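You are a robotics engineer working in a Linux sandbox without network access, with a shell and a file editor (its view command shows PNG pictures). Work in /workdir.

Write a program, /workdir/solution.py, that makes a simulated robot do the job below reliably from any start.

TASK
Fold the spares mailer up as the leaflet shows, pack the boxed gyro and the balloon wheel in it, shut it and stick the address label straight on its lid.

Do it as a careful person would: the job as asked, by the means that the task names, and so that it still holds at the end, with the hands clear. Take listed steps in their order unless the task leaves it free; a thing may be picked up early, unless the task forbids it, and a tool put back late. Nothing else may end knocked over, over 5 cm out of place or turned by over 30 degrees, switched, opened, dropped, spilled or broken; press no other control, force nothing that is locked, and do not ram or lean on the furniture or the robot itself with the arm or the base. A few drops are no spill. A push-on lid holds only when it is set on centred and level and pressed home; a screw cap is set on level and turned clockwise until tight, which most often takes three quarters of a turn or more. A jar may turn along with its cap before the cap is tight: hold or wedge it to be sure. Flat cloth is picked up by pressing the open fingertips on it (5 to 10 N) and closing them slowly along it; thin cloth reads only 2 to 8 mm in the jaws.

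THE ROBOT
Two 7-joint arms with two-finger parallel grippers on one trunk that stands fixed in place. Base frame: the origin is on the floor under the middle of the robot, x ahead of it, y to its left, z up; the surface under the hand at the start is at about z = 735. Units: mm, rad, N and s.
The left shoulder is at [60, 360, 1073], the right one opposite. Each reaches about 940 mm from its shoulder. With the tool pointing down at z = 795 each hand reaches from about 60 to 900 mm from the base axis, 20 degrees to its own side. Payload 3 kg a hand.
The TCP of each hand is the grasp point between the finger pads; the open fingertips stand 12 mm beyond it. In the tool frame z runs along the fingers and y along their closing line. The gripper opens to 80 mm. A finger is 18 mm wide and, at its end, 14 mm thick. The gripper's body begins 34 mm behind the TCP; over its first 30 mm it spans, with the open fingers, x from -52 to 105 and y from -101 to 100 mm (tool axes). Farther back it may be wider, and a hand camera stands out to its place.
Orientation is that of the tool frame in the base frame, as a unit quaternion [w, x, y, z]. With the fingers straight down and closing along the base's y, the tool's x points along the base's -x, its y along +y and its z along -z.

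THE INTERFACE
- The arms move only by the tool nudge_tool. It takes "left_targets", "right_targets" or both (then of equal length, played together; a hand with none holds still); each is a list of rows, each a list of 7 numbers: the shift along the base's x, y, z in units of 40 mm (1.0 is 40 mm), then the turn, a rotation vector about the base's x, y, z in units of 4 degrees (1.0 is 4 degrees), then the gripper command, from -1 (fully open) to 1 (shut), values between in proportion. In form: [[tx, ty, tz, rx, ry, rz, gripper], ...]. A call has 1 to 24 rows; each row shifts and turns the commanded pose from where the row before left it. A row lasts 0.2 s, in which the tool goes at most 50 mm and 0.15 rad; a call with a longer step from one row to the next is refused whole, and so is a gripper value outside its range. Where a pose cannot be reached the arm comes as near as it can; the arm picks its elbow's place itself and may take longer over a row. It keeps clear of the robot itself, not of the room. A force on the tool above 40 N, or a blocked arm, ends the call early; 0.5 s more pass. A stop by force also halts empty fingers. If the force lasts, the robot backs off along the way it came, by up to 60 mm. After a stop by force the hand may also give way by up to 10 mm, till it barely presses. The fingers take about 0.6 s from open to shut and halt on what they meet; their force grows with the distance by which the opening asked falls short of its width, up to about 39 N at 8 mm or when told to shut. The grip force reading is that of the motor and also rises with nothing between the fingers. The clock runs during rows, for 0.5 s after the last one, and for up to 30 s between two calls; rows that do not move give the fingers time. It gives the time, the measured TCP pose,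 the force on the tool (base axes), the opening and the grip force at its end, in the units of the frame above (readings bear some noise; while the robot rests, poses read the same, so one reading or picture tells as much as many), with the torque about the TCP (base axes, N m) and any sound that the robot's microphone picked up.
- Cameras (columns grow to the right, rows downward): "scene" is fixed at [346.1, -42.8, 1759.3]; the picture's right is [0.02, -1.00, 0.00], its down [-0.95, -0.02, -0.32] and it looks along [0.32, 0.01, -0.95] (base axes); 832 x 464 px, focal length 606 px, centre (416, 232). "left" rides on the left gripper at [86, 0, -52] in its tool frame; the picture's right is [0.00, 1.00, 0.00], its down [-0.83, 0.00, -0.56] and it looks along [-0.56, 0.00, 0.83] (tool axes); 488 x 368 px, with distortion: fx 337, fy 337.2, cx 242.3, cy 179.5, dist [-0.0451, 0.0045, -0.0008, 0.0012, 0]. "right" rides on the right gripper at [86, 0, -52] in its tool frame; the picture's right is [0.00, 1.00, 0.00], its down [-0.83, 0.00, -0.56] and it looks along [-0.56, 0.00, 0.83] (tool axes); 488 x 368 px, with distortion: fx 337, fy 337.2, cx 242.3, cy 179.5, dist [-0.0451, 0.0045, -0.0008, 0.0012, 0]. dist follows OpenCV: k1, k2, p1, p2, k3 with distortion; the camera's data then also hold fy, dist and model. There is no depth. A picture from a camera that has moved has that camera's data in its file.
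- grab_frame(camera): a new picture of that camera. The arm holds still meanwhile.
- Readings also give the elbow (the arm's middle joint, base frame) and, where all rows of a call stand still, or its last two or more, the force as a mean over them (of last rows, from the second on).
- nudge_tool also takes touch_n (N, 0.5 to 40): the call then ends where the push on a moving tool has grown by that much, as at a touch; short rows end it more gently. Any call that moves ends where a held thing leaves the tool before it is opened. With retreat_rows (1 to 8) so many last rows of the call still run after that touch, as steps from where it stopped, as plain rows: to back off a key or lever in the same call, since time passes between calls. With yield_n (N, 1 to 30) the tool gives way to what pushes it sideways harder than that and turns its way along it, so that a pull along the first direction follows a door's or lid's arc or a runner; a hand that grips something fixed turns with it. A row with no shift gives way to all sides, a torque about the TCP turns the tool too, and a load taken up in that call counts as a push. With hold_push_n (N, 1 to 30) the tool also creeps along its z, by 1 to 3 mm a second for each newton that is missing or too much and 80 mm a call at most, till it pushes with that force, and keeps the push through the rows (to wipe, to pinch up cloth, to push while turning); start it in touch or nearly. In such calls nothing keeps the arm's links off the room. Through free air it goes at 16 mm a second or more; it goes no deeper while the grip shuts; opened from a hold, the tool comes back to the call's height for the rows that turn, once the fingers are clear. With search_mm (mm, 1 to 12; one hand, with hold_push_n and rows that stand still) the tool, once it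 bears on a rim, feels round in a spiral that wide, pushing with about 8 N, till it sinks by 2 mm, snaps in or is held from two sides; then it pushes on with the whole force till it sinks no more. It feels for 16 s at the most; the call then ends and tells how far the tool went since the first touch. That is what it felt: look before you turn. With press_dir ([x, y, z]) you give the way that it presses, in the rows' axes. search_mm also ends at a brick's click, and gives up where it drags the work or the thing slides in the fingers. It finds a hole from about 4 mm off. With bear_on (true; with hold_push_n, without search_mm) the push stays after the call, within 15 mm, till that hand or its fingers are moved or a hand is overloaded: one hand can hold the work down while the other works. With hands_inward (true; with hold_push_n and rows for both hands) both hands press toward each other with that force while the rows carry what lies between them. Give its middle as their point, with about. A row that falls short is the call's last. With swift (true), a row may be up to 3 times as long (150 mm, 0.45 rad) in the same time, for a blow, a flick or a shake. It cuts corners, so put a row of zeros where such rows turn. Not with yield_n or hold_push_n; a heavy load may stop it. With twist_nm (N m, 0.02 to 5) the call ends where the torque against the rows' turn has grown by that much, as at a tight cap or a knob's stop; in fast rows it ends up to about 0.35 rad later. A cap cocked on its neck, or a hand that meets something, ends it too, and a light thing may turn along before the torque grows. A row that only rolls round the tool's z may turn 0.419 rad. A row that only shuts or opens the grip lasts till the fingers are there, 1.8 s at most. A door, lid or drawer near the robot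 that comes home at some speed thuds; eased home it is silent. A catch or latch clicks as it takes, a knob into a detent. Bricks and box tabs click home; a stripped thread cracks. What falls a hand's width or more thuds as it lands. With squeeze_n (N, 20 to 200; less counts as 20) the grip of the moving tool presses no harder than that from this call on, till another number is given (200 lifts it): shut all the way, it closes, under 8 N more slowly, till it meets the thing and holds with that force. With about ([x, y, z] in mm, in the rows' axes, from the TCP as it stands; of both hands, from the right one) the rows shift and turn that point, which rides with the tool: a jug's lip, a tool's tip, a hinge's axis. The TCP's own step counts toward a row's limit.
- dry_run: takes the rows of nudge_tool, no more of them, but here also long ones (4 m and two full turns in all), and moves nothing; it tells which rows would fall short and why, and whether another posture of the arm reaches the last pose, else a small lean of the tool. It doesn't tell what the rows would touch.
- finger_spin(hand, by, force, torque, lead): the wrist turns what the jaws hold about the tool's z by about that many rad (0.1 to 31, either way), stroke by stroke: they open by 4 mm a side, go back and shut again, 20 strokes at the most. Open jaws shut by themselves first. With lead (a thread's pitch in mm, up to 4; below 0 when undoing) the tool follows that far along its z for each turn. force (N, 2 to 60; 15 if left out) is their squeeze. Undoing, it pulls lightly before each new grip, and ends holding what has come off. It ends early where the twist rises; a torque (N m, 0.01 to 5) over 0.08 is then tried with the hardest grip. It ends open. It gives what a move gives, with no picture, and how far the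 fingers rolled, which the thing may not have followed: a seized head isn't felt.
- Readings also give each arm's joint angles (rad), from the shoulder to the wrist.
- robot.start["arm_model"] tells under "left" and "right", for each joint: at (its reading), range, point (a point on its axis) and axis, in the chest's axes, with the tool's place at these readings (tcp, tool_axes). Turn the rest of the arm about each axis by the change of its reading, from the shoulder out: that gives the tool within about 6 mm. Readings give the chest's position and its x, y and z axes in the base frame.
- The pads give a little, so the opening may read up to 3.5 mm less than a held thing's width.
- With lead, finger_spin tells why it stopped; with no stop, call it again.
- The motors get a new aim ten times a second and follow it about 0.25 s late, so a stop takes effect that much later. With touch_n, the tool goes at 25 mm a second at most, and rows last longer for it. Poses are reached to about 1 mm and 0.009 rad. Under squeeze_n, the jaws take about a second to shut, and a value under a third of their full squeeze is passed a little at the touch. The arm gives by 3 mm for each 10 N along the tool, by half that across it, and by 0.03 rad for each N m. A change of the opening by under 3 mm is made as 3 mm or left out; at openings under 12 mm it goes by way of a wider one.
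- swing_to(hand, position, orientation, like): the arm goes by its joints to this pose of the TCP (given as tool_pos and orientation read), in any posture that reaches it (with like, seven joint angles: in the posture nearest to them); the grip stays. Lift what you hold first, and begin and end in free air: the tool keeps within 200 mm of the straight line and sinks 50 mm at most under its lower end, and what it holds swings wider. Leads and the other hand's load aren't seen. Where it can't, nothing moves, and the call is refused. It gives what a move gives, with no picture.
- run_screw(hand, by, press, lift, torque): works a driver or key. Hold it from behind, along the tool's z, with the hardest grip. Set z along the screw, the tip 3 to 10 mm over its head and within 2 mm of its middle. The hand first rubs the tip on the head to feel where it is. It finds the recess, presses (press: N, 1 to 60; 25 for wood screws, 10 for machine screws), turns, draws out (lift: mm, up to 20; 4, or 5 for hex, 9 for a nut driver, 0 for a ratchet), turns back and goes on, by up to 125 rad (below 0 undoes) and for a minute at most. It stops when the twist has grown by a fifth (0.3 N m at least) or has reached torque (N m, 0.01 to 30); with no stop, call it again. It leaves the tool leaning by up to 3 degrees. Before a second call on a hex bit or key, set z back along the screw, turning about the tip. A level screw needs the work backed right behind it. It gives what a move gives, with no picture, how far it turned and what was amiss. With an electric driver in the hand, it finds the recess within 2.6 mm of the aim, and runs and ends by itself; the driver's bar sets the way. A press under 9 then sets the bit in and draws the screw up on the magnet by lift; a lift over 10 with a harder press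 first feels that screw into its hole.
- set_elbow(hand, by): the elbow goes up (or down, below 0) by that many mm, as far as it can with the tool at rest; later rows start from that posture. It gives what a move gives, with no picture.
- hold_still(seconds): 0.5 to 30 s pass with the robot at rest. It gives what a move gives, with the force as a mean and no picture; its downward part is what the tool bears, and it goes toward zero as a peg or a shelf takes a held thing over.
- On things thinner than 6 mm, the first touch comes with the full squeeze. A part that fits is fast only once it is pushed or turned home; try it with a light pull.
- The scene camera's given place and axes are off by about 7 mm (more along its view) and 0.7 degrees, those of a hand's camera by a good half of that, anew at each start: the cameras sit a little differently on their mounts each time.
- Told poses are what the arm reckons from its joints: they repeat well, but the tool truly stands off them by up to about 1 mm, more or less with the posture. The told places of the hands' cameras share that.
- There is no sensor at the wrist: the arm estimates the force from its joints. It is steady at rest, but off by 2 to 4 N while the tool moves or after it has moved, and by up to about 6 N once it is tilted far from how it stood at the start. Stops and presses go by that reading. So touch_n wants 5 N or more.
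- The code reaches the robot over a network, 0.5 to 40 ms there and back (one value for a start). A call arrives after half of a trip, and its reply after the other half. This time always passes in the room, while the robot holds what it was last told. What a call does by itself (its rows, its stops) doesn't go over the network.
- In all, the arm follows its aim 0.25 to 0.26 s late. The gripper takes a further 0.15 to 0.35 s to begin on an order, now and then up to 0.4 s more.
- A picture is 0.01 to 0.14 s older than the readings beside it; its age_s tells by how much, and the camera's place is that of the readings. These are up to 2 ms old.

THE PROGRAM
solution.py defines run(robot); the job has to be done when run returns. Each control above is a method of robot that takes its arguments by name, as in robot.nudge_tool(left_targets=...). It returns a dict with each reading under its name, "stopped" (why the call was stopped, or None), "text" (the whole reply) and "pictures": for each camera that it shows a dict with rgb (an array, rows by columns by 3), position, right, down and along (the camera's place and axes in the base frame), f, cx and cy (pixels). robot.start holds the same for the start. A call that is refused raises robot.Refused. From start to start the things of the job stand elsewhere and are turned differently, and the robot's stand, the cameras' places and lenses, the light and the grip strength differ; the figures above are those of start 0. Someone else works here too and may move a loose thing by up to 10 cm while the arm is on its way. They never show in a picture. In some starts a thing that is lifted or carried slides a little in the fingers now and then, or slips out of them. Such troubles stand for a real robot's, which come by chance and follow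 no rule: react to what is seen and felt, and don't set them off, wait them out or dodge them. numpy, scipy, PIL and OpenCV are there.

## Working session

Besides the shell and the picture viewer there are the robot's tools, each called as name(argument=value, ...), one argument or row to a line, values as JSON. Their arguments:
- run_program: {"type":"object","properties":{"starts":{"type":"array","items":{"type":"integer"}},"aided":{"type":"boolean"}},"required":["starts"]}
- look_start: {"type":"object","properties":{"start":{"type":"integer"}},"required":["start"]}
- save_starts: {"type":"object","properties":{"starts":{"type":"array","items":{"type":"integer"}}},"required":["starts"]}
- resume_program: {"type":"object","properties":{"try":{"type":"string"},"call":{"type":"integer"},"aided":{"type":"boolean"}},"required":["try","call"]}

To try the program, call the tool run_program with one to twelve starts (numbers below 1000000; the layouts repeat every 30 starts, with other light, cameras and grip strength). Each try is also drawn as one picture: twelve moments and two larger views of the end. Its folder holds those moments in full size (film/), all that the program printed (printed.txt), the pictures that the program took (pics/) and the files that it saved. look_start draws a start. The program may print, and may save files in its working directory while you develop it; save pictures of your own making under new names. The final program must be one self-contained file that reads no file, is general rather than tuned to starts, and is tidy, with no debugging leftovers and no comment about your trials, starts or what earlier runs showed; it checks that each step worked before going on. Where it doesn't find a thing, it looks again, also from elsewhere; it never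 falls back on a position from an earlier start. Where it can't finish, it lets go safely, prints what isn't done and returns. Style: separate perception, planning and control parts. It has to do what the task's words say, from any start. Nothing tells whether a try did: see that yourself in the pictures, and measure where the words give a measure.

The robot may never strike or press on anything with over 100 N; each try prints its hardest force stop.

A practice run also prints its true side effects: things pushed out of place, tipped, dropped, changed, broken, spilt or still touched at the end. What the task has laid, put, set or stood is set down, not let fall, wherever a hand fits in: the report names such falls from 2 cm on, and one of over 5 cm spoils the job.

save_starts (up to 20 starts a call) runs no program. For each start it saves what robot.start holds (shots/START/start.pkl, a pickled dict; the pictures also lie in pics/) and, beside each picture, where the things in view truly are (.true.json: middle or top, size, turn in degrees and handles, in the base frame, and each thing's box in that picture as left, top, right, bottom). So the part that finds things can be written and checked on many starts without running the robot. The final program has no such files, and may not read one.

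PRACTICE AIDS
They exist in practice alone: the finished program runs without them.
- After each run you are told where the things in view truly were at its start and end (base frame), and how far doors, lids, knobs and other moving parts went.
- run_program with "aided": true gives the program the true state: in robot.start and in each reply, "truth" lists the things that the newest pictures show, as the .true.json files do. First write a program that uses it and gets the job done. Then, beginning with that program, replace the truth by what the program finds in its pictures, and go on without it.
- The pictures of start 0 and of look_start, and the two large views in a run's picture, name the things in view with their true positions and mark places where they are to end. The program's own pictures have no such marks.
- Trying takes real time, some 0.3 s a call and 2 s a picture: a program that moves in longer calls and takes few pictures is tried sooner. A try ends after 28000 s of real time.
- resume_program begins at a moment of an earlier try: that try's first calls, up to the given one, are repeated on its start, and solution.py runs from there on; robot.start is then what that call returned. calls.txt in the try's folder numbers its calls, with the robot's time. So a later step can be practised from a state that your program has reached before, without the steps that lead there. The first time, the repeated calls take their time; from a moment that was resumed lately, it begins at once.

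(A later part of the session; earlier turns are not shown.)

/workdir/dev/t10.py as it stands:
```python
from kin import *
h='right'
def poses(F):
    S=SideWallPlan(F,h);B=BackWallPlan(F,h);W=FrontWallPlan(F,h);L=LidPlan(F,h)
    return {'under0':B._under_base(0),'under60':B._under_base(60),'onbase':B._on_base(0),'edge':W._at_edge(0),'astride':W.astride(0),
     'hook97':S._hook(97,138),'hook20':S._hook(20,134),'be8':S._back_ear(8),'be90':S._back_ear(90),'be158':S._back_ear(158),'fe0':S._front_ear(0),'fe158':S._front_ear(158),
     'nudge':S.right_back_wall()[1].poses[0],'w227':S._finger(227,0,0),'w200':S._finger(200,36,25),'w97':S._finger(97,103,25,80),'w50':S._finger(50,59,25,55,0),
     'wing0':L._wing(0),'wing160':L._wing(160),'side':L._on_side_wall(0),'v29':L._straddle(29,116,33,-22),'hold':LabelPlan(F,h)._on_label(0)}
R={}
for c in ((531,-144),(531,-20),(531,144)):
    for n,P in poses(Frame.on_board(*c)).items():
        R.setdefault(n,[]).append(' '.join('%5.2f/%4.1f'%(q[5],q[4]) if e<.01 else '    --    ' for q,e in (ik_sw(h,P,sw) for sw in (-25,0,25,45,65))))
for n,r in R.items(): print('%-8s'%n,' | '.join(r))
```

```bash
cd /workdir && ls runs/061_start19 runs/061_start19/film runs/062_start0 runs/062_start0/* | head -70; cat dev/kin.py dev/lay.py; cd dev && python3 t10.py
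```

```text
runs/062_start0/calls.txt
runs/062_start0/film.png
runs/062_start0/printed.txt
runs/062_start0/solution.py

runs/061_start19:
calls.txt
dev.pkl
film
film.png
log.txt
pics
printed.txt
solution.py

runs/061_start19/film:
00_0s.png
01_21s.png
02_50s.png
03_71s.png
04_89s.png
05_120s.png
06_153s.png
07_182s.png
08_220s.png
09_259s.png
10_322s.png
11_367s.png

runs/062_start0:
calls.txt
film
film.png
pics
printed.txt
solution.py

runs/062_start0/film:
00_0s.png
01_6s.png
02_6s.png
03_12s.png
04_12s.png
05_17s.png
06_17s.png
07_23s.png
08_23s.png
09_29s.png
10_29s.png
11_32s.png

runs/062_start0/pics:
000_left.json
000_left.png
000_right.json
000_right.png
000_scene.json
000_scene.png
006_left.json
006_left.png
009_left.json
009_left.png
013_left.json
013_left.png
021_right.json
021_right.png
024_right.json
024_right.png
028_right.json
028_right.png
import sys,glob,pickle
sys.path.insert(0,'/workdir/dev')
import model as md
exec(compile(''.join(open(f).read() for f in sorted(glob.glob('/workdir/src/*.py'))),'src','exec'))
np.set_printoptions(precision=2,suppress=True,linewidth=220)
def swivel(h,q):
    _,_,ax,pt=md.fk(h,q); S=pt[1];E=pt[3];W=pt[5]; d=(W-S)/np.linalg.norm(W-S)
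    up=np.array([0,0,1.]);up-=d*(up@d);up/=np.linalg.norm(up); o=np.cross(up,d)*SIDE[h]
    return math.degrees(math.atan2((E-S)@o,(E-S)@up)),E
def ik_sw(h,P,sw,q=None):
    q=np.array([0.2,0.6,0.2,2.1,-0.3*np.sign(sw+.1),0.7,0] if q is None else q,float)
    for k in range(60):
        p,Q,ax,pt=md.fk(h,q); s0=swivel(h,q)[0]
        e=np.r_[(P.position-p)/300,Rotation.from_matrix(P.axes@Q.T).as_rotvec(),math.radians(sw-s0)]
        if np.abs(e).max()<1e-3: break
        J=np.r_[np.cross(ax,p-pt).T/300,ax.T,[[math.radians(swivel(h,q+np.eye(7)[i]*1e-4)[0]-s0)/1e-4 for i in range(7)]]]
        d=J.T@np.linalg.solve(J@J.T+1e-4*np.eye(7),e); q=q+d*min(1,0.3/np.abs(d).max())
    return q,np.abs(e).max()
import json,glob,numpy as np
def load(s):
    T={}
    for f in glob.glob(f'/workdir/shots/{s}/pics/*.true.json'):
        for t in json.load(open(f))['things']: T.setdefault(t['name'],t)
    return T
if __name__=='__main__':
  for s in range(30):
    T=load(s); b=[t for n,t in T.items() if 'board' in n or ' mat' in n]
    ks=[n for n in T if 'mailer ' not in n]
    out=[]
    for n in sorted(ks):
        t=T[n]; out.append('%s %d,%d,%d'%(n,*t['centre'][:2],t.get('yaw',0)+90))
    print(s,' | '.join(out))
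under0    0.19/ 2.7  0.25/-2.6  0.56/-2.3  0.81/-2.3  1.06/-2.3 |  0.02/ 2.3  0.25/-2.0  0.61/-2.0  0.89/-2.1  1.16/-2.2 |  0.02/ 0.3  0.32/-1.3  0.67/-1.6  0.95/-1.8  1.22/-2.0
under60   0.49/ 1.8  0.10/ 1.9  0.06/-1.9  0.37/-1.8  0.67/-1.9 |  0.33/ 1.8 -0.04/ 1.9  0.20/-1.8  0.50/-1.9  0.79/-1.9 |  0.21/ 1.5     --      0.35/-1.6  0.63/-1.7  0.91/-1.9
onbase    0.13/ 1.8  0.12/-1.8  0.49/-1.8  0.78/-1.9  1.06/-2.0 |  0.12/ 1.1  0.20/-1.2  0.56/-1.6  0.85/-1.8  1.13/-1.9 |  0.31/ 0.4  0.40/-0.7  0.68/-1.3  0.93/-1.5  1.18/-1.8
edge      0.17/ 2.5  0.18/-2.5  0.51/-2.2  0.77/-2.2  1.03/-2.3 |  0.04/ 2.0  0.22/-1.9  0.58/-1.9  0.87/-2.0  1.14/-2.1 |  0.05/ 0.4  0.32/-1.3  0.66/-1.6  0.94/-1.8  1.21/-1.9
astride   0.55/ 1.0  0.31/ 0.0  0.53/-1.0  0.81/-1.3  1.11/-1.5 |  0.60/ 0.9  0.39/ 0.0  0.57/-0.8  0.84/-1.2  1.12/-1.4 |  0.72/ 0.7  0.57/ 0.0  0.70/-0.7  0.91/-1.1  1.16/-1.3
hook97    0.86/ 1.6  0.50/ 1.3  0.16/ 0.7  0.22/-0.9  0.51/-1.3 |  0.76/ 1.7  0.40/ 1.5     --      0.19/-1.2  0.47/-1.5 |  0.61/ 1.7  0.28/ 1.4 -0.06/-0.2  0.23/-1.4  0.50/-1.6
hook20    0.95/ 1.4  0.59/ 1.1  0.29/ 0.4  0.37/-0.7  0.65/-1.2 |  0.87/ 1.6  0.51/ 1.3  0.16/ 0.6  0.26/-0.9  0.55/-1.3 |  0.76/ 1.6  0.41/ 1.3  0.08/ 0.5  0.24/-1.1  0.52/-1.4
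be8       0.24/ 2.2 -0.02/-2.8  0.31/-2.1  0.57/-2.1  0.83/-2.2 |  0.10/ 2.0  0.09/-2.0  0.44/-2.0  0.71/-2.0  0.97/-2.1 |  0.00/ 1.0  0.23/-1.4  0.57/-1.7  0.84/-1.9  1.10/-2.0
be90      0.23/ 1.9 -0.01/-2.0  0.35/-1.9  0.64/-1.9  0.92/-2.0 |  0.14/ 1.6  0.09/-1.6  0.46/-1.8  0.75/-1.9  1.03/-2.0 |  0.15/ 0.8  0.24/-1.0  0.58/-1.5  0.85/-1.7  1.12/-1.9
be158     0.20/ 1.9  0.02/-1.9  0.38/-1.9  0.67/-1.9  0.94/-2.0 |  0.13/ 1.5  0.12/-1.5  0.48/-1.7  0.76/-1.8  1.03/-2.0 |  0.18/ 0.6  0.28/-0.9  0.59/-1.4  0.86/-1.7  1.11/-1.9
fe0       0.36/ 1.5 -0.01/-0.7  0.38/-1.5  0.70/-1.6  1.01/-1.8 |  0.34/ 1.3  0.06/-0.7  0.44/-1.4  0.75/-1.6  1.05/-1.7 |  0.38/ 1.0  0.22/-0.4  0.53/-1.2  0.82/-1.4  1.11/-1.6
fe158     0.58/ 0.9  0.36/ 0.0  0.56/-0.9  0.84/-1.2  1.13/-1.4 |  0.63/ 0.9  0.42/ 0.1  0.59/-0.8  0.85/-1.2  1.13/-1.4 |  0.74/ 0.8  0.58/ 0.1  0.69/-0.6  0.90/-1.0  1.15/-1.3
nudge     0.32/ 1.2  0.09/-0.5  0.44/-1.3  0.73/-1.6  1.03/-1.7 |  0.33/ 0.9  0.21/-0.5  0.52/-1.2  0.80/-1.5  1.09/-1.7 |  0.45/ 0.6  0.42/-0.4  0.66/-1.1  0.91/-1.4  1.16/-1.6
w227      0.49/ 1.0  0.24/-0.0  0.49/-1.0  0.78/-1.4  1.07/-1.6 |  0.50/ 1.0  0.26/-0.0  0.50/-1.0  0.78/-1.3  1.08/-1.5 |  0.56/ 0.9  0.36/-0.0  0.56/-0.9  0.82/-1.2  1.09/-1.5
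w200      0.92/ 1.3  0.59/ 0.9  0.39/-0.0  0.53/-0.8  0.80/-1.2 |  0.86/ 1.4  0.50/ 1.0  0.25/ 0.1  0.42/-0.9  0.70/-1.3 |  0.77/ 1.5  0.42/ 1.1  0.16/-0.0  0.37/-1.0  0.64/-1.4
w97       0.94/ 1.2  0.60/ 0.8  0.41/ 0.0  0.54/-0.7  0.80/-1.1 |  0.86/ 1.3  0.51/ 1.0  0.29/-0.0  0.45/-0.8  0.73/-1.2 |  0.77/ 1.4  0.44/ 0.9  0.25/-0.1  0.43/-0.9  0.70/-1.3
w50       0.86/ 1.4  0.51/ 1.0  0.27/ 0.0  0.43/-0.9  0.71/-1.3 |  0.79/ 1.4  0.44/ 1.1  0.19/-0.0  0.39/-1.0  0.67/-1.3 |  0.71/ 1.4  0.40/ 0.9  0.22/-0.2  0.41/-1.0  0.67/-1.3
wing0     1.41/ 1.3  1.10/ 1.0  0.86/ 0.5  0.77/ 0.1  0.83/-0.4 |  1.30/ 1.4  0.98/ 1.1  0.70/ 0.7  0.59/ 0.1  0.65/-0.5 |  1.14/ 1.6  0.84/ 1.2  0.56/ 0.7  0.43/ 0.1  0.51/-0.6
wing160   1.59/ 1.6  1.25/ 1.3  0.92/ 1.0  0.71/ 0.6  0.62/ 0.0 |  1.47/ 1.8  1.13/ 1.5  0.79/ 1.2  0.54/ 0.8  0.39/ 0.1 |  1.28/ 2.0  0.97/ 1.7  0.64/ 1.4  0.40/ 1.0  0.20/ 0.3
side      1.10/ 1.4  0.74/ 1.2  0.42/ 0.6  0.37/-0.3  0.58/-1.0 |  1.00/ 1.6  0.63/ 1.3  0.29/ 0.8  0.20/-0.4  0.46/-1.1 |  0.86/ 1.7  0.52/ 1.4  0.19/ 0.9  0.14/-0.7  0.41/-1.3
v29       0.16/ 1.4  0.10/-1.3  0.49/-1.6  0.79/-1.7  1.09/-1.9 |  0.17/ 0.8  0.24/-1.0  0.60/-1.4  0.89/-1.6  1.18/-1.8 |  0.36/ 0.3  0.45/-0.7  0.74/-1.2  0.99/-1.5  1.25/-1.7
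hold      0.69/ 2.3 -0.74/-0.7  0.15/-3.5  0.19/-2.7  0.39/-2.4 |  0.49/ 2.4 -0.65/-0.4  0.17/-2.9  0.33/-2.5  0.53/-2.4 |  0.21/ 2.3 -0.44/ 0.0  0.22/-2.3  0.43/-2.3  0.64/-2.3
```

```bash
cd /workdir && cut -c1-190 runs/061_start22/log.txt | grep -v FIT | head -170
```

```text
== finding the things after call 0
1 t2 survey:4 lr 576,-51,748 y-4 t0   gyro[706, 244, 755, -74, 0] wheel[593, 257, 755, -27, 0] label[652, -355, 822, 1, 0] | l[0,-2,-1] w80 s0 r[0,1,-1] w80 s1  
2 t3 survey:4 w 576,-51,748 y-4 t0   | l[0,-1,-1] w80 r[0,1,0] w80  
5 t6 survey:12 lr 576,-51,748 y-4 t0   | l[-1,0,0] w80 s5 r[1,1,-1] w80 s2  
6 t7 survey:12 w 576,-51,748 y-4 t0   | l[0,0,0] w80 r[1,1,-1] w80  
9 t9 survey:12 lr 576,-51,748 y-4 t0   | l[0,-1,-1] w80 s2 r[1,1,0] w80 s1  
10 t10 survey:12 w 576,-51,748 y-4 t0   | l[0,-1,-1] w80 r[1,1,0] w80  
13 t11 survey:12 lr 576,-51,748 y-4 t0   | l[0,0,0] w80 s3 r[0,0,-2] w80 s1  
14 t12 survey:12 w 576,-51,748 y-4 t0   | l[0,0,0] w80 r[0,0,-2] w80  
== placing the blank after call 16
17 t17 place_blank:8 r 576,-51,748 y-4 t0   | l[0,0,0] w80 r[1,1,1] w0 s1 q6=0.27  
18 t18 place_blank:8 r 576,-51,748 y-4 t0   | l[0,-1,0] w80 r[1,1,1] w0 s1 q6=0.25  
19 t21 place_blank:8 r 589,-6,748 y-7 t0   | l[0,-1,0] w80 r[0,0,-1] w0 s1 q6=0.28  
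20 t22 place_blank:8 r 589,-6,748 y-7 t0   | l[0,-1,0] w80 r[1,1,-1] w0 s1  
21 t24 place_blank:15 lr 589,-6,748 y-7 t0   | l[-1,0,-1] w80 s2 r[-1,2,-1] w80 s0  
22 t25 place_blank:15 w 589,-6,748 y-7 t0   | l[-1,0,-1] w80 r[-1,2,-1] w80  
25 t30 place_blank:12 lr 589,-6,748 y-7 t0   | l[-1,0,0] w0 s-5 r[0,2,0] w0 s-3  
26 t32 place_blank:14 lr 589,-6,748 y-7 t0   | l[0,0,0] w0 s-5 r[0,1,0] w0 s-5  
27 t33 place_blank:14 lr 589,-6,748 y-7 t0   | l[0,0,0] w0 s-5 r[0,1,0] w0 s-5  
28 t37 place_blank:14 lr 525,-10,748 y1 t0   | l[0,-1,0] w0 s-5 r[0,0,-1] w0 s-3  
29 t39 place_blank:14 lr 525,-10,748 y1 t0   | l[0,0,-1] w0 s-4 r[0,1,-2] w0 s-3  
30 t43 place_blank:15 lr 525,-10,748 y1 t0   | l[-1,-2,-1] w80 s1 r[1,2,-1] w79 s0  
31 t44 place_blank:15 w 525,-10,748 y1 t0   | l[-1,-2,-1] w80 r[1,1,-1] w79  
== raising the back wall after call 33
34 t46 raise_back_wall:2 lr 525,-10,748 y1 t0   | l[-1,-1,-1] w80 s-1 r[0,0,0] w79 s-0  
35 t50 raise_back_wall:2 l 525,-10,748 y1 t0   | l[-2,-1,-1] w80 s39 r[0,0,0] w79  
36 t54 raise_back_wall:2 r 525,-10,748 y1 t0   | l[-1,0,-1] w80 r[1,2,-1] w79 s39  
37 t56 raise_back_wall:3 l 525,-10,748 y1 t0   | l[0,-1,-1] w80 s43 r[0,0,-1] w79  STOP stopped (left hand): the arm was blocked; the commanded pose is now the measured one
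38 t61 raise_back_wall:5 lr 525,-10,748 y1 t0   | l[-2,-1,0] w0 s-24 q6=-0.25 r[-1,0,-1] w0 s71  
39 t62 raise_back_wall:5 lr 526,-10,749 y0 t0   | l[-2,0,-1] w0 s-26 q6=-0.30 r[0,2,-2] w0 s71  
40 t64 raise_back_wall:6 r 526,-10,749 y0 t0   | l[-2,-1,-1] w0 q6=-0.31 r[-5,-1,13] w0 s70  
41 t68 raise_back_wall:7 l 530,-9,767 y0 t16 B=12 F=4 lid=3  | l[-4,0,-2] w0 s-21 q6=-0.16 r[-2,0,13] w0  
42 t71 raise_back_wall:7 l 573,-8,805 y-2 t75 B=73  | l[-4,0,-1] w0 s-34 r[3,0,12] w0  
43 t72 raise_back_wall:7 l 596,-9,805 y-2 t98 B=98 lid=1  | l[-3,0,0] w0 s-39 r[2,1,12] w0  
44 t78 raise_back_wall:8 w 596,-8,805 y-2 t98   | l[-2,0,0] w0 r[2,1,11] w0  
45 t80 raise_back_wall:9 l 553,-6,793 y-2 t52 B=51 F=1  | l[-1,0,-1] w0 s-35 q6=0.31 r[1,1,11] w0  
46 t82 raise_back_wall:10 lr 552,-8,793 y-2 t51   | l[-2,0,0] w0 s-37 r[0,0,0] w79 s61  
47 t85 raise_back_wall:11 l 528,-7,748 y-2 t0 B=48  | l[-1,0,-1] w0 s-36 r[0,0,-1] w79  
48 t88 raise_back_wall:11 l 528,-7,748 y-2 t0   | l[-1,0,-2] w80 s-25 r[0,1,0] w79  
49 t89 raise_back_wall:13 w 528,-7,748 y-2 t0   | l[-1,-1,-2] w80 r[0,1,0] w79  
== creasing the back wall after call 51
52 t92 crease_back_wall:5 lr 528,-7,748 y-2 t0   | l[-1,0,-1] w80 s-38 q6=0.32 r[1,1,0] w79 s65  
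53 t94 crease_back_wall:6 l 528,-7,748 y-2 t0   | l[-4,2,17] w80 s-38 q6=0.31 r[1,1,0] w79  
54 t95 crease_back_wall:7 l 528,-7,748 y-2 t0   | l[-5,2,22] w80 s-38 q6=0.31 r[1,1,0] w79  
55 t97 crease_back_wall:8 r 528,-7,749 y-2 t0 B=91 RBe=2  | l[-4,2,22] w80 q6=0.31 r[4,0,-2] w79 s71  
56 t99 crease_back_wall:8 r 528,-7,748 y-2 t0 B=130 lid=-10  | l[-4,1,22] w80 q6=0.31 r[6,-6,3] w79 s67  
57 t102 crease_back_wall:8 r 528,-7,748 y-2 t0 B=144 lid=-29 RBe=-18  | l[-4,2,21] w80 q6=0.31 r[10,-7,20] w79 s67  
58 t103 crease_back_wall:11 r 528,-7,748 y-2 t0 B=148 lid=-36 RBe=-30  | l[-4,2,21] w80 q6=0.31 r[7,-9,24] w78 s67  
59 t104 crease_back_wall:12 w 528,-7,748 y-2 t0 B=151 lid=-40 RBe=-43  | l[-5,2,22] w80 q6=0.31 r[6,-6,20] w79  
60 t106 crease_back_wall:11 r 528,-7,748 y-2 t0 B=154 lid=-46 RBe=-56  | l[-4,2,21] w80 q6=0.31 r[3,-10,24] w78 s68  
61 t107 crease_back_wall:12 w 528,-7,748 y-2 t0 RBe=-58  | l[-4,3,21] w80 q6=0.31 r[3,-9,24] w78  
62 t117 crease_back_wall:13 w 528,-7,748 y-2 t0 lid=-48  | l[-4,3,21] w80 q6=0.31 r[4,-7,22] w79  
63 t120 crease_back_wall:14 r 528,-7,748 y-2 t0 B=102 lid=-23 RBe=-21  | l[-4,3,22] w80 q6=0.31 r[1,2,1] w79 s70  
64 t121 crease_back_wall:14 r 528,-7,748 y-2 t0 B=90 LBe=-34 RBe=-26  | l[-5,3,22] w80 q6=0.31 r[-1,1,-2] w79 s69  
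65 t126 crease_back_wall:14 r 529,-7,748 y-2 t0   | l[-4,2,22] w80 q6=0.31 r[0,1,0] w79 s44  
66 t128 crease_back_wall:15 l 527,-6,748 y-2 t0   | l[-1,-2,-2] w80 s-22 r[1,1,-1] w79  
67 t129 crease_back_wall:17 w 527,-6,748 y-2 t0   | l[-1,-2,-1] w80 r[0,2,0] w79  
== raising the front wall after call 69
70 t131 raise_front_wall:4 r 527,-6,748 y-2 t0   | l[-1,-2,-1] w80 r[0,1,-1] w79 s58  
71 t135 raise_front_wall:5 lr 527,-6,748 y-2 t0   | l[-1,0,-1] w44 s-16 q6=-0.22 r[-1,1,-1] w79 s36  
72 t137 raise_front_wall:6 r 527,-6,748 y-2 t0   | l[-1,0,-1] w44 q6=-0.22 r[-4,-3,18] w79 s35  
73 t138 raise_front_wall:7 r 527,-6,748 y-2 t0   | l[-1,0,-1] w44 q6=-0.22 r[-5,-4,20] w79 s35  
74 t139 raise_front_wall:8 l 527,-6,748 y-2 t0   | l[-1,-1,-1] w44 s-16 q6=-0.29 r[-4,-4,20] w79  
75 t142 raise_front_wall:8 l 530,-5,748 y-3 t0 F=66  | l[-5,-1,-1] w44 s-16 q6=-0.12 r[0,-1,21] w79  
76 t144 raise_front_wall:8 l 530,-5,748 y-3 t0 F=64  | l[-4,-1,-1] w44 s-10 r[0,-1,21] w79  
77 t144 raise_front_wall:9 r 530,-5,748 y-3 t0   | l[-4,-1,-2] w44 r[2,1,13] w79 s35  
78 t146 raise_front_wall:10 l 528,-4,748 y-2 t0 F=91  | l[0,-3,-1] w3 s-10 r[0,1,14] w79  
79 t148 raise_front_wall:13 r 528,-3,749 y-2 t0 B=87  | l[-1,-1,4] w3 r[1,2,0] w79 s42  
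80 t149 raise_front_wall:15 l 527,-8,749 y1 t0   | l[0,0,2] w3 s-12 r[0,2,0] w79  
81 t150 raise_front_wall:15 l 527,-8,749 y1 t0   | l[-3,3,13] w3 s-14 r[1,2,0] w79  
== folding the right ears after call 81
82 t151 fold_ears:1 r 527,-8,749 y1 t0   | l[0,1,10] w3 r[0,1,0] w79 s42  
83 t152 fold_ears:1 w 527,-8,749 y1 t0   | l[0,1,10] w3 r[0,1,0] w79  
85 t154 fold_ears:1 r 527,-8,749 y1 t0   | l[-1,1,11] w3 r[0,1,0] w79 s53  
86 t155 fold_ears:1 w 527,-8,749 y1 t0   | l[0,0,9] w3 r[0,1,0] w79  
88 t157 fold_ears:4 r 527,-8,749 y1 t0   | l[-1,0,11] w3 r[0,0,0] w79 s65  
89 t160 fold_ears:4 r 523,-10,749 y-1 t0 RBe=43  | l[-1,2,11] w3 r[5,-1,1] w51 s68  
90 t164 fold_ears:4 r 526,-8,749 y1 t0 RBe=10  | l[-1,-2,7] w3 r[0,0,0] w80 s61  
91 t166 fold_ears:4 r 526,-7,748 y1 t0 RBe=93  | l[-2,3,10] w3 r[7,-12,14] w79 s63  
92 t168 fold_ears:4 r 527,-7,748 y1 t0 B=90 RBe=158  | l[0,0,7] w3 r[0,0,0] w80 s64  
93 t175 fold_ears:5 w 527,-7,749 y1 t0 B=82 RBe=156  | l[1,-1,4] w3 r[0,0,0] w80  
94 t177 fold_ears:6 r 527,-8,749 y1 t0 RBe=91  | l[0,-1,5] w3 r[0,0,-1] w80 s61  
95 t178 fold_ears:6 r 527,-8,749 y1 t0   | l[-1,0,8] w3 r[0,2,0] w80 s60  
96 t179 fold_ears:6 r 527,-8,748 y1 t0   | l[0,-1,8] w3 r[2,1,0] w80 s59  
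97 t180 fold_ears:6 r 527,-8,749 y1 t0   | l[-1,-2,7] w3 r[1,1,-1] w80 s60  
98 t183 fold_ears:6 r 528,-7,748 y1 t0 RFe=162  | l[-1,2,9] w3 r[2,1,0] w80 s65  
99 t190 fold_ears:7 w 527,-8,748 y1 t0   | l[1,-1,4] w3 r[1,1,-1] w80  
100 t192 fold_ears:8 r 527,-8,748 y1 t0 RFe=94  | l[-2,2,12] w3 r[-1,2,0] w80 s60  
101 t194 fold_ears:8 r 527,-8,749 y1 t0   | l[0,-2,6] w3 r[1,1,0] w0 s61  
102 t197 fold_ears:8 r 527,-8,749 y1 t0 B=91  | l[0,-1,6] w3 r[1,1,0] w0 s61  
103 t198 fold_ears:8 r 527,-8,749 y1 t0   | l[-1,-1,8] w3 r[0,1,0] w0 s61  
104 t199 fold_ears:8 r 527,-8,748 y1 t0   | l[-2,1,11] w3 r[0,0,0] w0 s60  
== locking the right wall after call 104
105 t201 lock_side_wall:2 r 527,-8,749 y1 t0   | l[-1,-1,8] w3 r[0,0,-2] w80 s66  
106 t202 lock_side_wall:2 w 527,-8,749 y1 t0   | l[0,-1,7] w3 r[0,0,-2] w80  
108 t204 lock_side_wall:5 r 527,-8,749 y1 t0   | l[0,-1,8] w3 r[0,1,0] w0 s62  
109 t206 lock_side_wall:5 r 527,-8,749 y1 t0   | l[0,-1,7] w3 r[-2,-4,3] w0 s62  
110 t211 lock_side_wall:5 r 527,-6,748 y1 t0 Ri=18 Ro=11 Rt=43  | l[-2,4,11] w3 r[0,-1,-1] w0 s75  
111 t213 lock_side_wall:5 r 527,-7,748 y1 t0 Ri=12 Ro=58 Rt=32  | l[0,2,5] w3 r[0,-1,-1] w0 s75  
112 t215 lock_side_wall:5 r 527,-7,749 y1 t0 Ro=71  | l[0,1,8] w3 r[0,-1,-1] w80 s75  
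113 t218 lock_side_wall:5 r 527,-7,748 y1 t0 Ri=16 Ro=90 Rt=77  | l[0,1,7] w3 r[-1,-1,1] w55 s75  
114 t220 lock_side_wall:5 r 527,-6,749 y1 t0 Ri=48 Rt=99  | l[0,-1,-1] w3 r[-1,2,0] w31 s67  STOP stopped in row 6 (right hand): the held thing left the tool; the commanded pose is now the m
115 t221 lock_side_wall:5 l 528,-7,748 y1 t0   | l[-1,2,10] w3 s-16 r[0,2,-1] w31  
116 t222 lock_side_wall:5 r 528,-7,748 y1 t0   | l[-1,1,11] w3 r[-2,3,1] w31 s66  
117 t224 lock_side_wall:5 r 529,-9,749 y1 t0 RBe=90 RFe=90 Ri=63  | l[1,-1,-1] w3 r[0,3,-1] w22 s63  STOP stopped in row 3 (right hand): the held thing left the tool; the commanded pose is n
118 t225 lock_side_wall:5 l 528,-9,749 y1 t0   | l[3,-1,7] w3 s-18 r[0,2,-1] w22  
119 t226 lock_side_wall:5 r 528,-9,749 y1 t0   | l[2,-1,8] w3 r[2,2,0] w22 s63  
120 t227 lock_side_wall:5 r 528,-9,748 y1 t0 B=88 Ri=107 Rt=73  | l[2,-2,5] w3 r[0,0,5] w9 s63  
121 t229 lock_side_wall:6 r 528,-9,748 y1 t0 Ri=100 Rt=80  | l[0,0,9] w3 r[1,0,-1] w36 s69  
122 t235 lock_side_wall:6 r 528,-9,748 y1 t0 Ri=90 Rt=90  | l[1,-1,6] w3 r[-2,7,12] w37 s60  
123 t236 lock_side_wall:6 r 527,-12,748 y1 t0   | l[1,-8,8] w3 r[-1,14,10] w37 s57  
124 t238 lock_side_wall:6 r 527,-12,748 y1 t0 Ri=88  | l[3,-8,4] w3 r[-5,4,25] w36 s61  
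125 t240 lock_side_wall:6 r 527,-9,749 y1 t0   | l[0,-3,6] w3 r[0,1,-1] w60 s62  
126 t242 lock_side_wall:8 r 527,-9,748 y1 t0   | l[0,-1,8] w3 r[0,1,0] w80 s66  
127 t242 lock_side_wall:8 w 527,-9,749 y1 t0   | l[-1,-2,8] w3 r[0,0,0] w80  
== changing hands after call 128
129 t245 change_hands:2 r 527,-9,748 y1 t0   | l[-3,1,12] w3 r[0,1,0] w40 s71  
130 t246 change_hands:2 r 527,-8,748 y1 t0   | l[-2,0,9] w3 r[-1,1,0] w3 s71  
131 t248 change_hands:5 l 528,-8,749 y1 t0   | l[-1,0,0] w40 s-18 r[0,1,0] w3  
132 t249 change_hands:5 l 528,-8,749 y1 t0   | l[-1,-2,0] w80 s-6 r[0,1,0] w3  
133 t251 change_hands:6 r 526,-54,749 y1 t1   | l[0,-1,-1] w80 r[0,2,-1] w3 s70  
134 t252 change_hands:6 r 527,-54,749 y1 t0   | l[0,-1,-1] w80 r[0,2,3] w3 s70  
135 t253 change_hands:6 r 527,-54,748 y1 t0   | l[0,-1,-1] w80 r[-2,-2,12] w3 s70  
136 t254 change_hands:6 r 527,-54,748 y1 t0   | l[0,-1,-1] w80 r[-2,-2,15] w3 s70  
== folding the left ears after call 136
137 t256 fold_ears:1 l 527,-54,748 y1 t0   | l[-1,-1,-1] w80 s-11 r[-3,-2,14] w3  
138 t257 fold_ears:1 w 527,-54,748 y1 t0   | l[-1,-1,-1] w80 r[-2,-2,15] w3  
140 t259 fold_ears:1 l 527,-54,748 y1 t0   | l[-1,0,0] w80 s-9 r[-2,-1,15] w3  
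141 t260 fold_ears:1 w 527,-54,748 y1 t0   | l[-1,0,-1] w80 r[-2,-2,15] w3  
143 t262 fold_ears:4 l 527,-53,748 y1 t0   | l[-1,0,0] w80 s-26 r[-2,-1,15] w3  
144 t264 fold_ears:4 l 527,-53,748 y1 t0 LBe=52  | l[0,0,-2] w50 s-23 r[-1,-1,14] w3  
145 t269 fold_ears:4 l 527,-53,748 y1 t0 LBe=18  | l[-2,0,-1] w80 s-32 q6=0.12 r[-2,-1,14] w3  
146 t271 fold_ears:4 l 527,-53,748 y1 t0 LBe=103  | l[-1,1,-1] w80 s-32 q6=0.21 r[-1,0,14] w3  
147 t273 fold_ears:4 l 527,-53,748 y1 t0 LBe=159  | l[-2,0,0] w80 s-36 q6=0.27 r[-2,0,14] w3  
148 t280 fold_ears:5 w 527,-53,748 y1 t0   | l[-2,0,-1] w80 q6=0.27 r[-1,0,14] w3  
149 t282 fold_ears:6 l 527,-53,748 y1 t0 LBe=93 label[652, -354, 822, 1, 0] | l[-1,0,0] w80 s-31 q6=0.18 r[-1,0,14] w3  
150 t283 fold_ears:6 l 527,-53,748 y1 t0   | l[-2,-1,-2] w80 s-29 q6=0.16 r[-1,0,14] w3  
151 t284 fold_ears:6 l 527,-53,748 y1 t0 B=90  | l[-1,0,-2] w80 s-29 r[-1,-1,14] w3  
152 t285 fold_ears:6 l 527,-53,748 y1 t0   | l[-1,0,-1] w80 s-27 r[-1,1,14] w3  
153 t288 fold_ears:6 l 528,-55,748 y0 t0 LFe=164  | l[0,0,0] w80 s-33 r[0,-2,14] w3  
154 t295 fold_ears:7 w 528,-54,748 y0 t0   | l[-1,0,-1] w80 r[0,-2,14] w3  
155 t297 fold_ears:8 l 528,-54,748 y1 t0 LFe=97  | l[-1,0,-1] w80 s-30 r[-1,-3,15] w3  
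156 t299 fold_ears:8 l 528,-54,748 y1 t0   | l[-2,0,-1] w0 s-31 r[0,-1,14] w3  
157 t302 fold_ears:8 l 528,-54,748 y1 t0   | l[-1,1,0] w0 s-29 r[0,-2,14] w3  
158 t303 fold_ears:8 l 528,-54,748 y1 t0   | l[-2,-1,-2] w0 s-30 r[0,-1,14] w3  
159 t304 fold_ears:8 l 528,-54,748 y1 t0   | l[-1,-1,-2] w0 s-29 r[0,-1,13] w3  
== locking the left wall after call 159
160 t306 lock_side_wall:2 l 528,-54,748 y1 t0   | l[-2,0,-1] w80 s-11 r[0,-2,14] w3  
161 t307 lock_side_wall:2 w 528,-54,748 y1 t0   | l[-2,0,-1] w80 r[0,-1,14] w3  
163 t309 lock_side_wall:5 l 528,-54,748 y1 t0   | l[-1,0,0] w0 s-27 r[0,0,14] w3  
164 t311 lock_side_wall:5 l 528,-54,748 y1 t0   | l[-1,4,3] w0 s-27 r[0,-1,14] w3  
165 t316 lock_side_wall:5 l 528,-54,748 y1 t0 Li=37 Lo=12 Lt=27  | l[-2,2,0] w0 s-20 r[0,-1,14] w3  
166 t318 lock_side_wall:5 l 528,-54,748 y1 t0 Li=24 Lo=60 Lt=18  | l[-1,0,-1] w0 s-17 r[-1,-1,14] w3  
167 t320 lock_side_wall:5 l 528,-54,748 y1 t0 Lo=73  | l[0,0,0] w80 s-18 r[0,-1,14] w3  
168 t323 lock_side_wall:5 l 528,-54,748 y1 t0 Li=37 Lo=90 Lt=57  | l[-1,1,2] w55 s-21 r[0,0,14] w3  
169 t325 lock_side_wall:5 l 528,-54,748 y1 t0 Li=49 Lt=99  | l[-1,1,4] w31 s-29 r[0,-1,15] w3  
170 t327 lock_side_wall:5 l 528,-54,749 y1 t0 LBe=90 LFe=90 Li=65 Lt=96  | l[-1,-1,-2] w21 s-24 r[0,0,14] w3  
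171 t328 lock_side_wall:5 l 528,-53,748 y1 t0 Li=110 Lt=70  | l[-4,2,7] w9 s-24 r[1,2,13] w3  
172 t331 lock_side_wall:6 l 528,-53,748 y1 t0 Li=106  | l[0,0,-2] w36 s-19 r[0,1,14] w3  
173 t336 lock_side_wall:6 l 528,-52,748 y1 t0   | l[-3,-12,12] w37 s-32 r[2,4,12] w3  
174 t337 lock_side_wall:6 l 528,-52,748 y1 t0 Li=109  | l[-1,-4,-4] w36 s-33 r[-1,6,5] w3  STOP stopped in row 3 (right hand): the arm was blocked; the commanded pose is now the measured one
175 t338 lock_side_wall:6 r 528,-52,748 y1 t0   | l[-1,-2,0] w36 r[1,1,13] w3 s69  
END {'B': 90.1, 'F': 90.9, 'lid': -23.1, 'RBe': 89.5, 'LBe': 89.5, 'RFe': 89.5, 'Ri': 87.9, 'Ro': 90.5, 'Rt': 90.2, 'LFe': 89.6, 'Li': 108.8, 'Lo': 90.5, 'Lt': 70.1} [([152.2, 99.0, 1246.9],
```

```bash
cd /workdir && for s in 0 3 19 22; do echo "--- $s"; cat runs/060_start$s/printed.txt | head -5 | cut -c1-200; grep -E "STOP|==" runs/060_start$s/log.txt | cut -c1-230; tail -2 runs/060_start$s/log.txt | cut -c1-400; done
```

```text
--- 0
Stopped while folding the right ears: stopped in row 7 (right hand): the force on the tool passed its limit at 42 N (the readings are from after the stop).
Not done: folding the right ears, locking the right wall, changing hands, folding the left ears, locking the left wall, letting go of the tray, packing the gyro, packing the wheel, creasing the wings,
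== finding the things after call 0
== placing the blank after call 16
== raising the back wall after call 25
== creasing the back wall after call 39
== raising the front wall after call 56
== folding the right ears after call 66
76 t142 fold_ears:3 r 579,0,749 y-2 t0 RBe=77  | l[-1,1,2] w2 r[0,-1,1] w77  STOP stopped in row 7 (right hand): the force on the tool passed its limit at 42 N (the readings are from after the
77 t144 fold_ears:3 l 584,-3,749 y0 t0 RBe=79  | l[-4,7,15] w2 r[2,-3,0] w77  
END {'B': 86.9, 'F': 91.8, 'lid': -23.6, 'RBe': 79.3, 'LBe': -32.8} [([329.1, 397.0, 1254.0], [-0.377, 0.806, 0.892, 2.105, -0.941, 0.754, -0.424]), ([226.0, -161.8, 1273.0], [1.023, 0.679, -0.485, 2.173, 1.23, 0.056, -0.489])]
--- 3
Stopped while folding the right ears: stopped in row 4 (right hand): the force on the tool passed its limit at 43 N (the readings are from after the stop).
Not done: folding the right ears, locking the right wall, changing hands, folding the left ears, locking the left wall, letting go of the tray, packing the gyro, packing the wheel, creasing the wings,
== finding the things after call 0
== placing the blank after call 16
== raising the back wall after call 25
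== creasing the back wall after call 39
== raising the front wall after call 56
== folding the right ears after call 66
77 t140 fold_ears:3 r 535,-137,749 y-1 t0 RBe=95  | l[1,-2,1] w2 r[1,2,1] w80  STOP stopped in row 4 (right hand): the force on the tool passed its limit at 43 N (the readings are from after the
78 t143 fold_ears:3 l 535,-139,749 y-1 t0 RBe=93  | l[3,12,30] w2 r[-1,0,1] w76  
END {'B': 89.2, 'F': 89.8, 'lid': -19.4, 'RBe': 92.8, 'LBe': -32.1} [([340.9, 322.0, 1234.2], [-0.096, 0.885, 0.913, 1.958, -0.946, 0.827, -0.229]), ([277.0, -325.1, 1315.1], [0.066, 0.487, 0.248, 2.541, 0.695, -0.349, -0.37])]
--- 19
Stopped while folding the right ears: the right hand fell short of its pose.
Not done: folding the right ears, locking the right wall, changing hands, folding the left ears, locking the left wall, letting go of the tray, packing the gyro, packing the wheel, creasing the wings,
== finding the things after call 0
== placing the blank after call 16
== raising the back wall after call 25
== creasing the back wall after call 39
== raising the front wall after call 56
== folding the right ears after call 66
83 t161 fold_ears:5 r 532,97,749 y1 t0 RFe=87  | l[-1,-1,14] w2 r[-1,-3,1] w80  
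END {'F': 90.2, 'lid': -23.2, 'B': 83.3, 'RBe': 94.0, 'LBe': -32.3, 'RFe': 87.4} [([254.0, 355.0, 1335.1], [-0.185, 0.403, 0.515, 2.48, -0.531, 0.382, -0.77]), ([290.0, -198.1, 1239.0], [0.586, 0.784, 0.093, 1.676, 2.854, -0.565, -2.258])]
--- 22
Stopped while raising the front wall: stopped in row 1 (right hand): the force on the tool passed its limit at 40 N (the readings are from after the stop).
Not done: raising the front wall, folding the right ears, locking the right wall, changing hands, folding the left ears, locking the left wall, letting go of the tray, packing the gyro, packing the wh
== finding the things after call 0
== placing the blank after call 16
== raising the back wall after call 33
== creasing the back wall after call 47
== raising the front wall after call 64
71 t133 raise_front_wall:6 l 525,6,749 y-5 t0 B=88 F=90  | l[-1,-1,-1] w3 r[1,2,0] w79  STOP stopped in row 1 (right hand): the force on the tool passed its limit at 40 N (the readings are from after the
72 t135 raise_front_wall:6 r 525,6,748 y-5 t0   | l[2,-4,-6] w3 r[-12,1,31] w79  
END {'B': 88.1, 'F': 90.2, 'lid': -23.5, 'RBe': -25.7, 'LBe': -34.7} [([260.0, 303.0, 1324.0], [0.126, 0.45, 0.394, 2.36, -0.405, 0.41, -0.798]), ([292.9, -299.8, 1293.9], [0.127, 0.585, 0.374, 2.241, -0.55, 0.4, 1.258])]
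```

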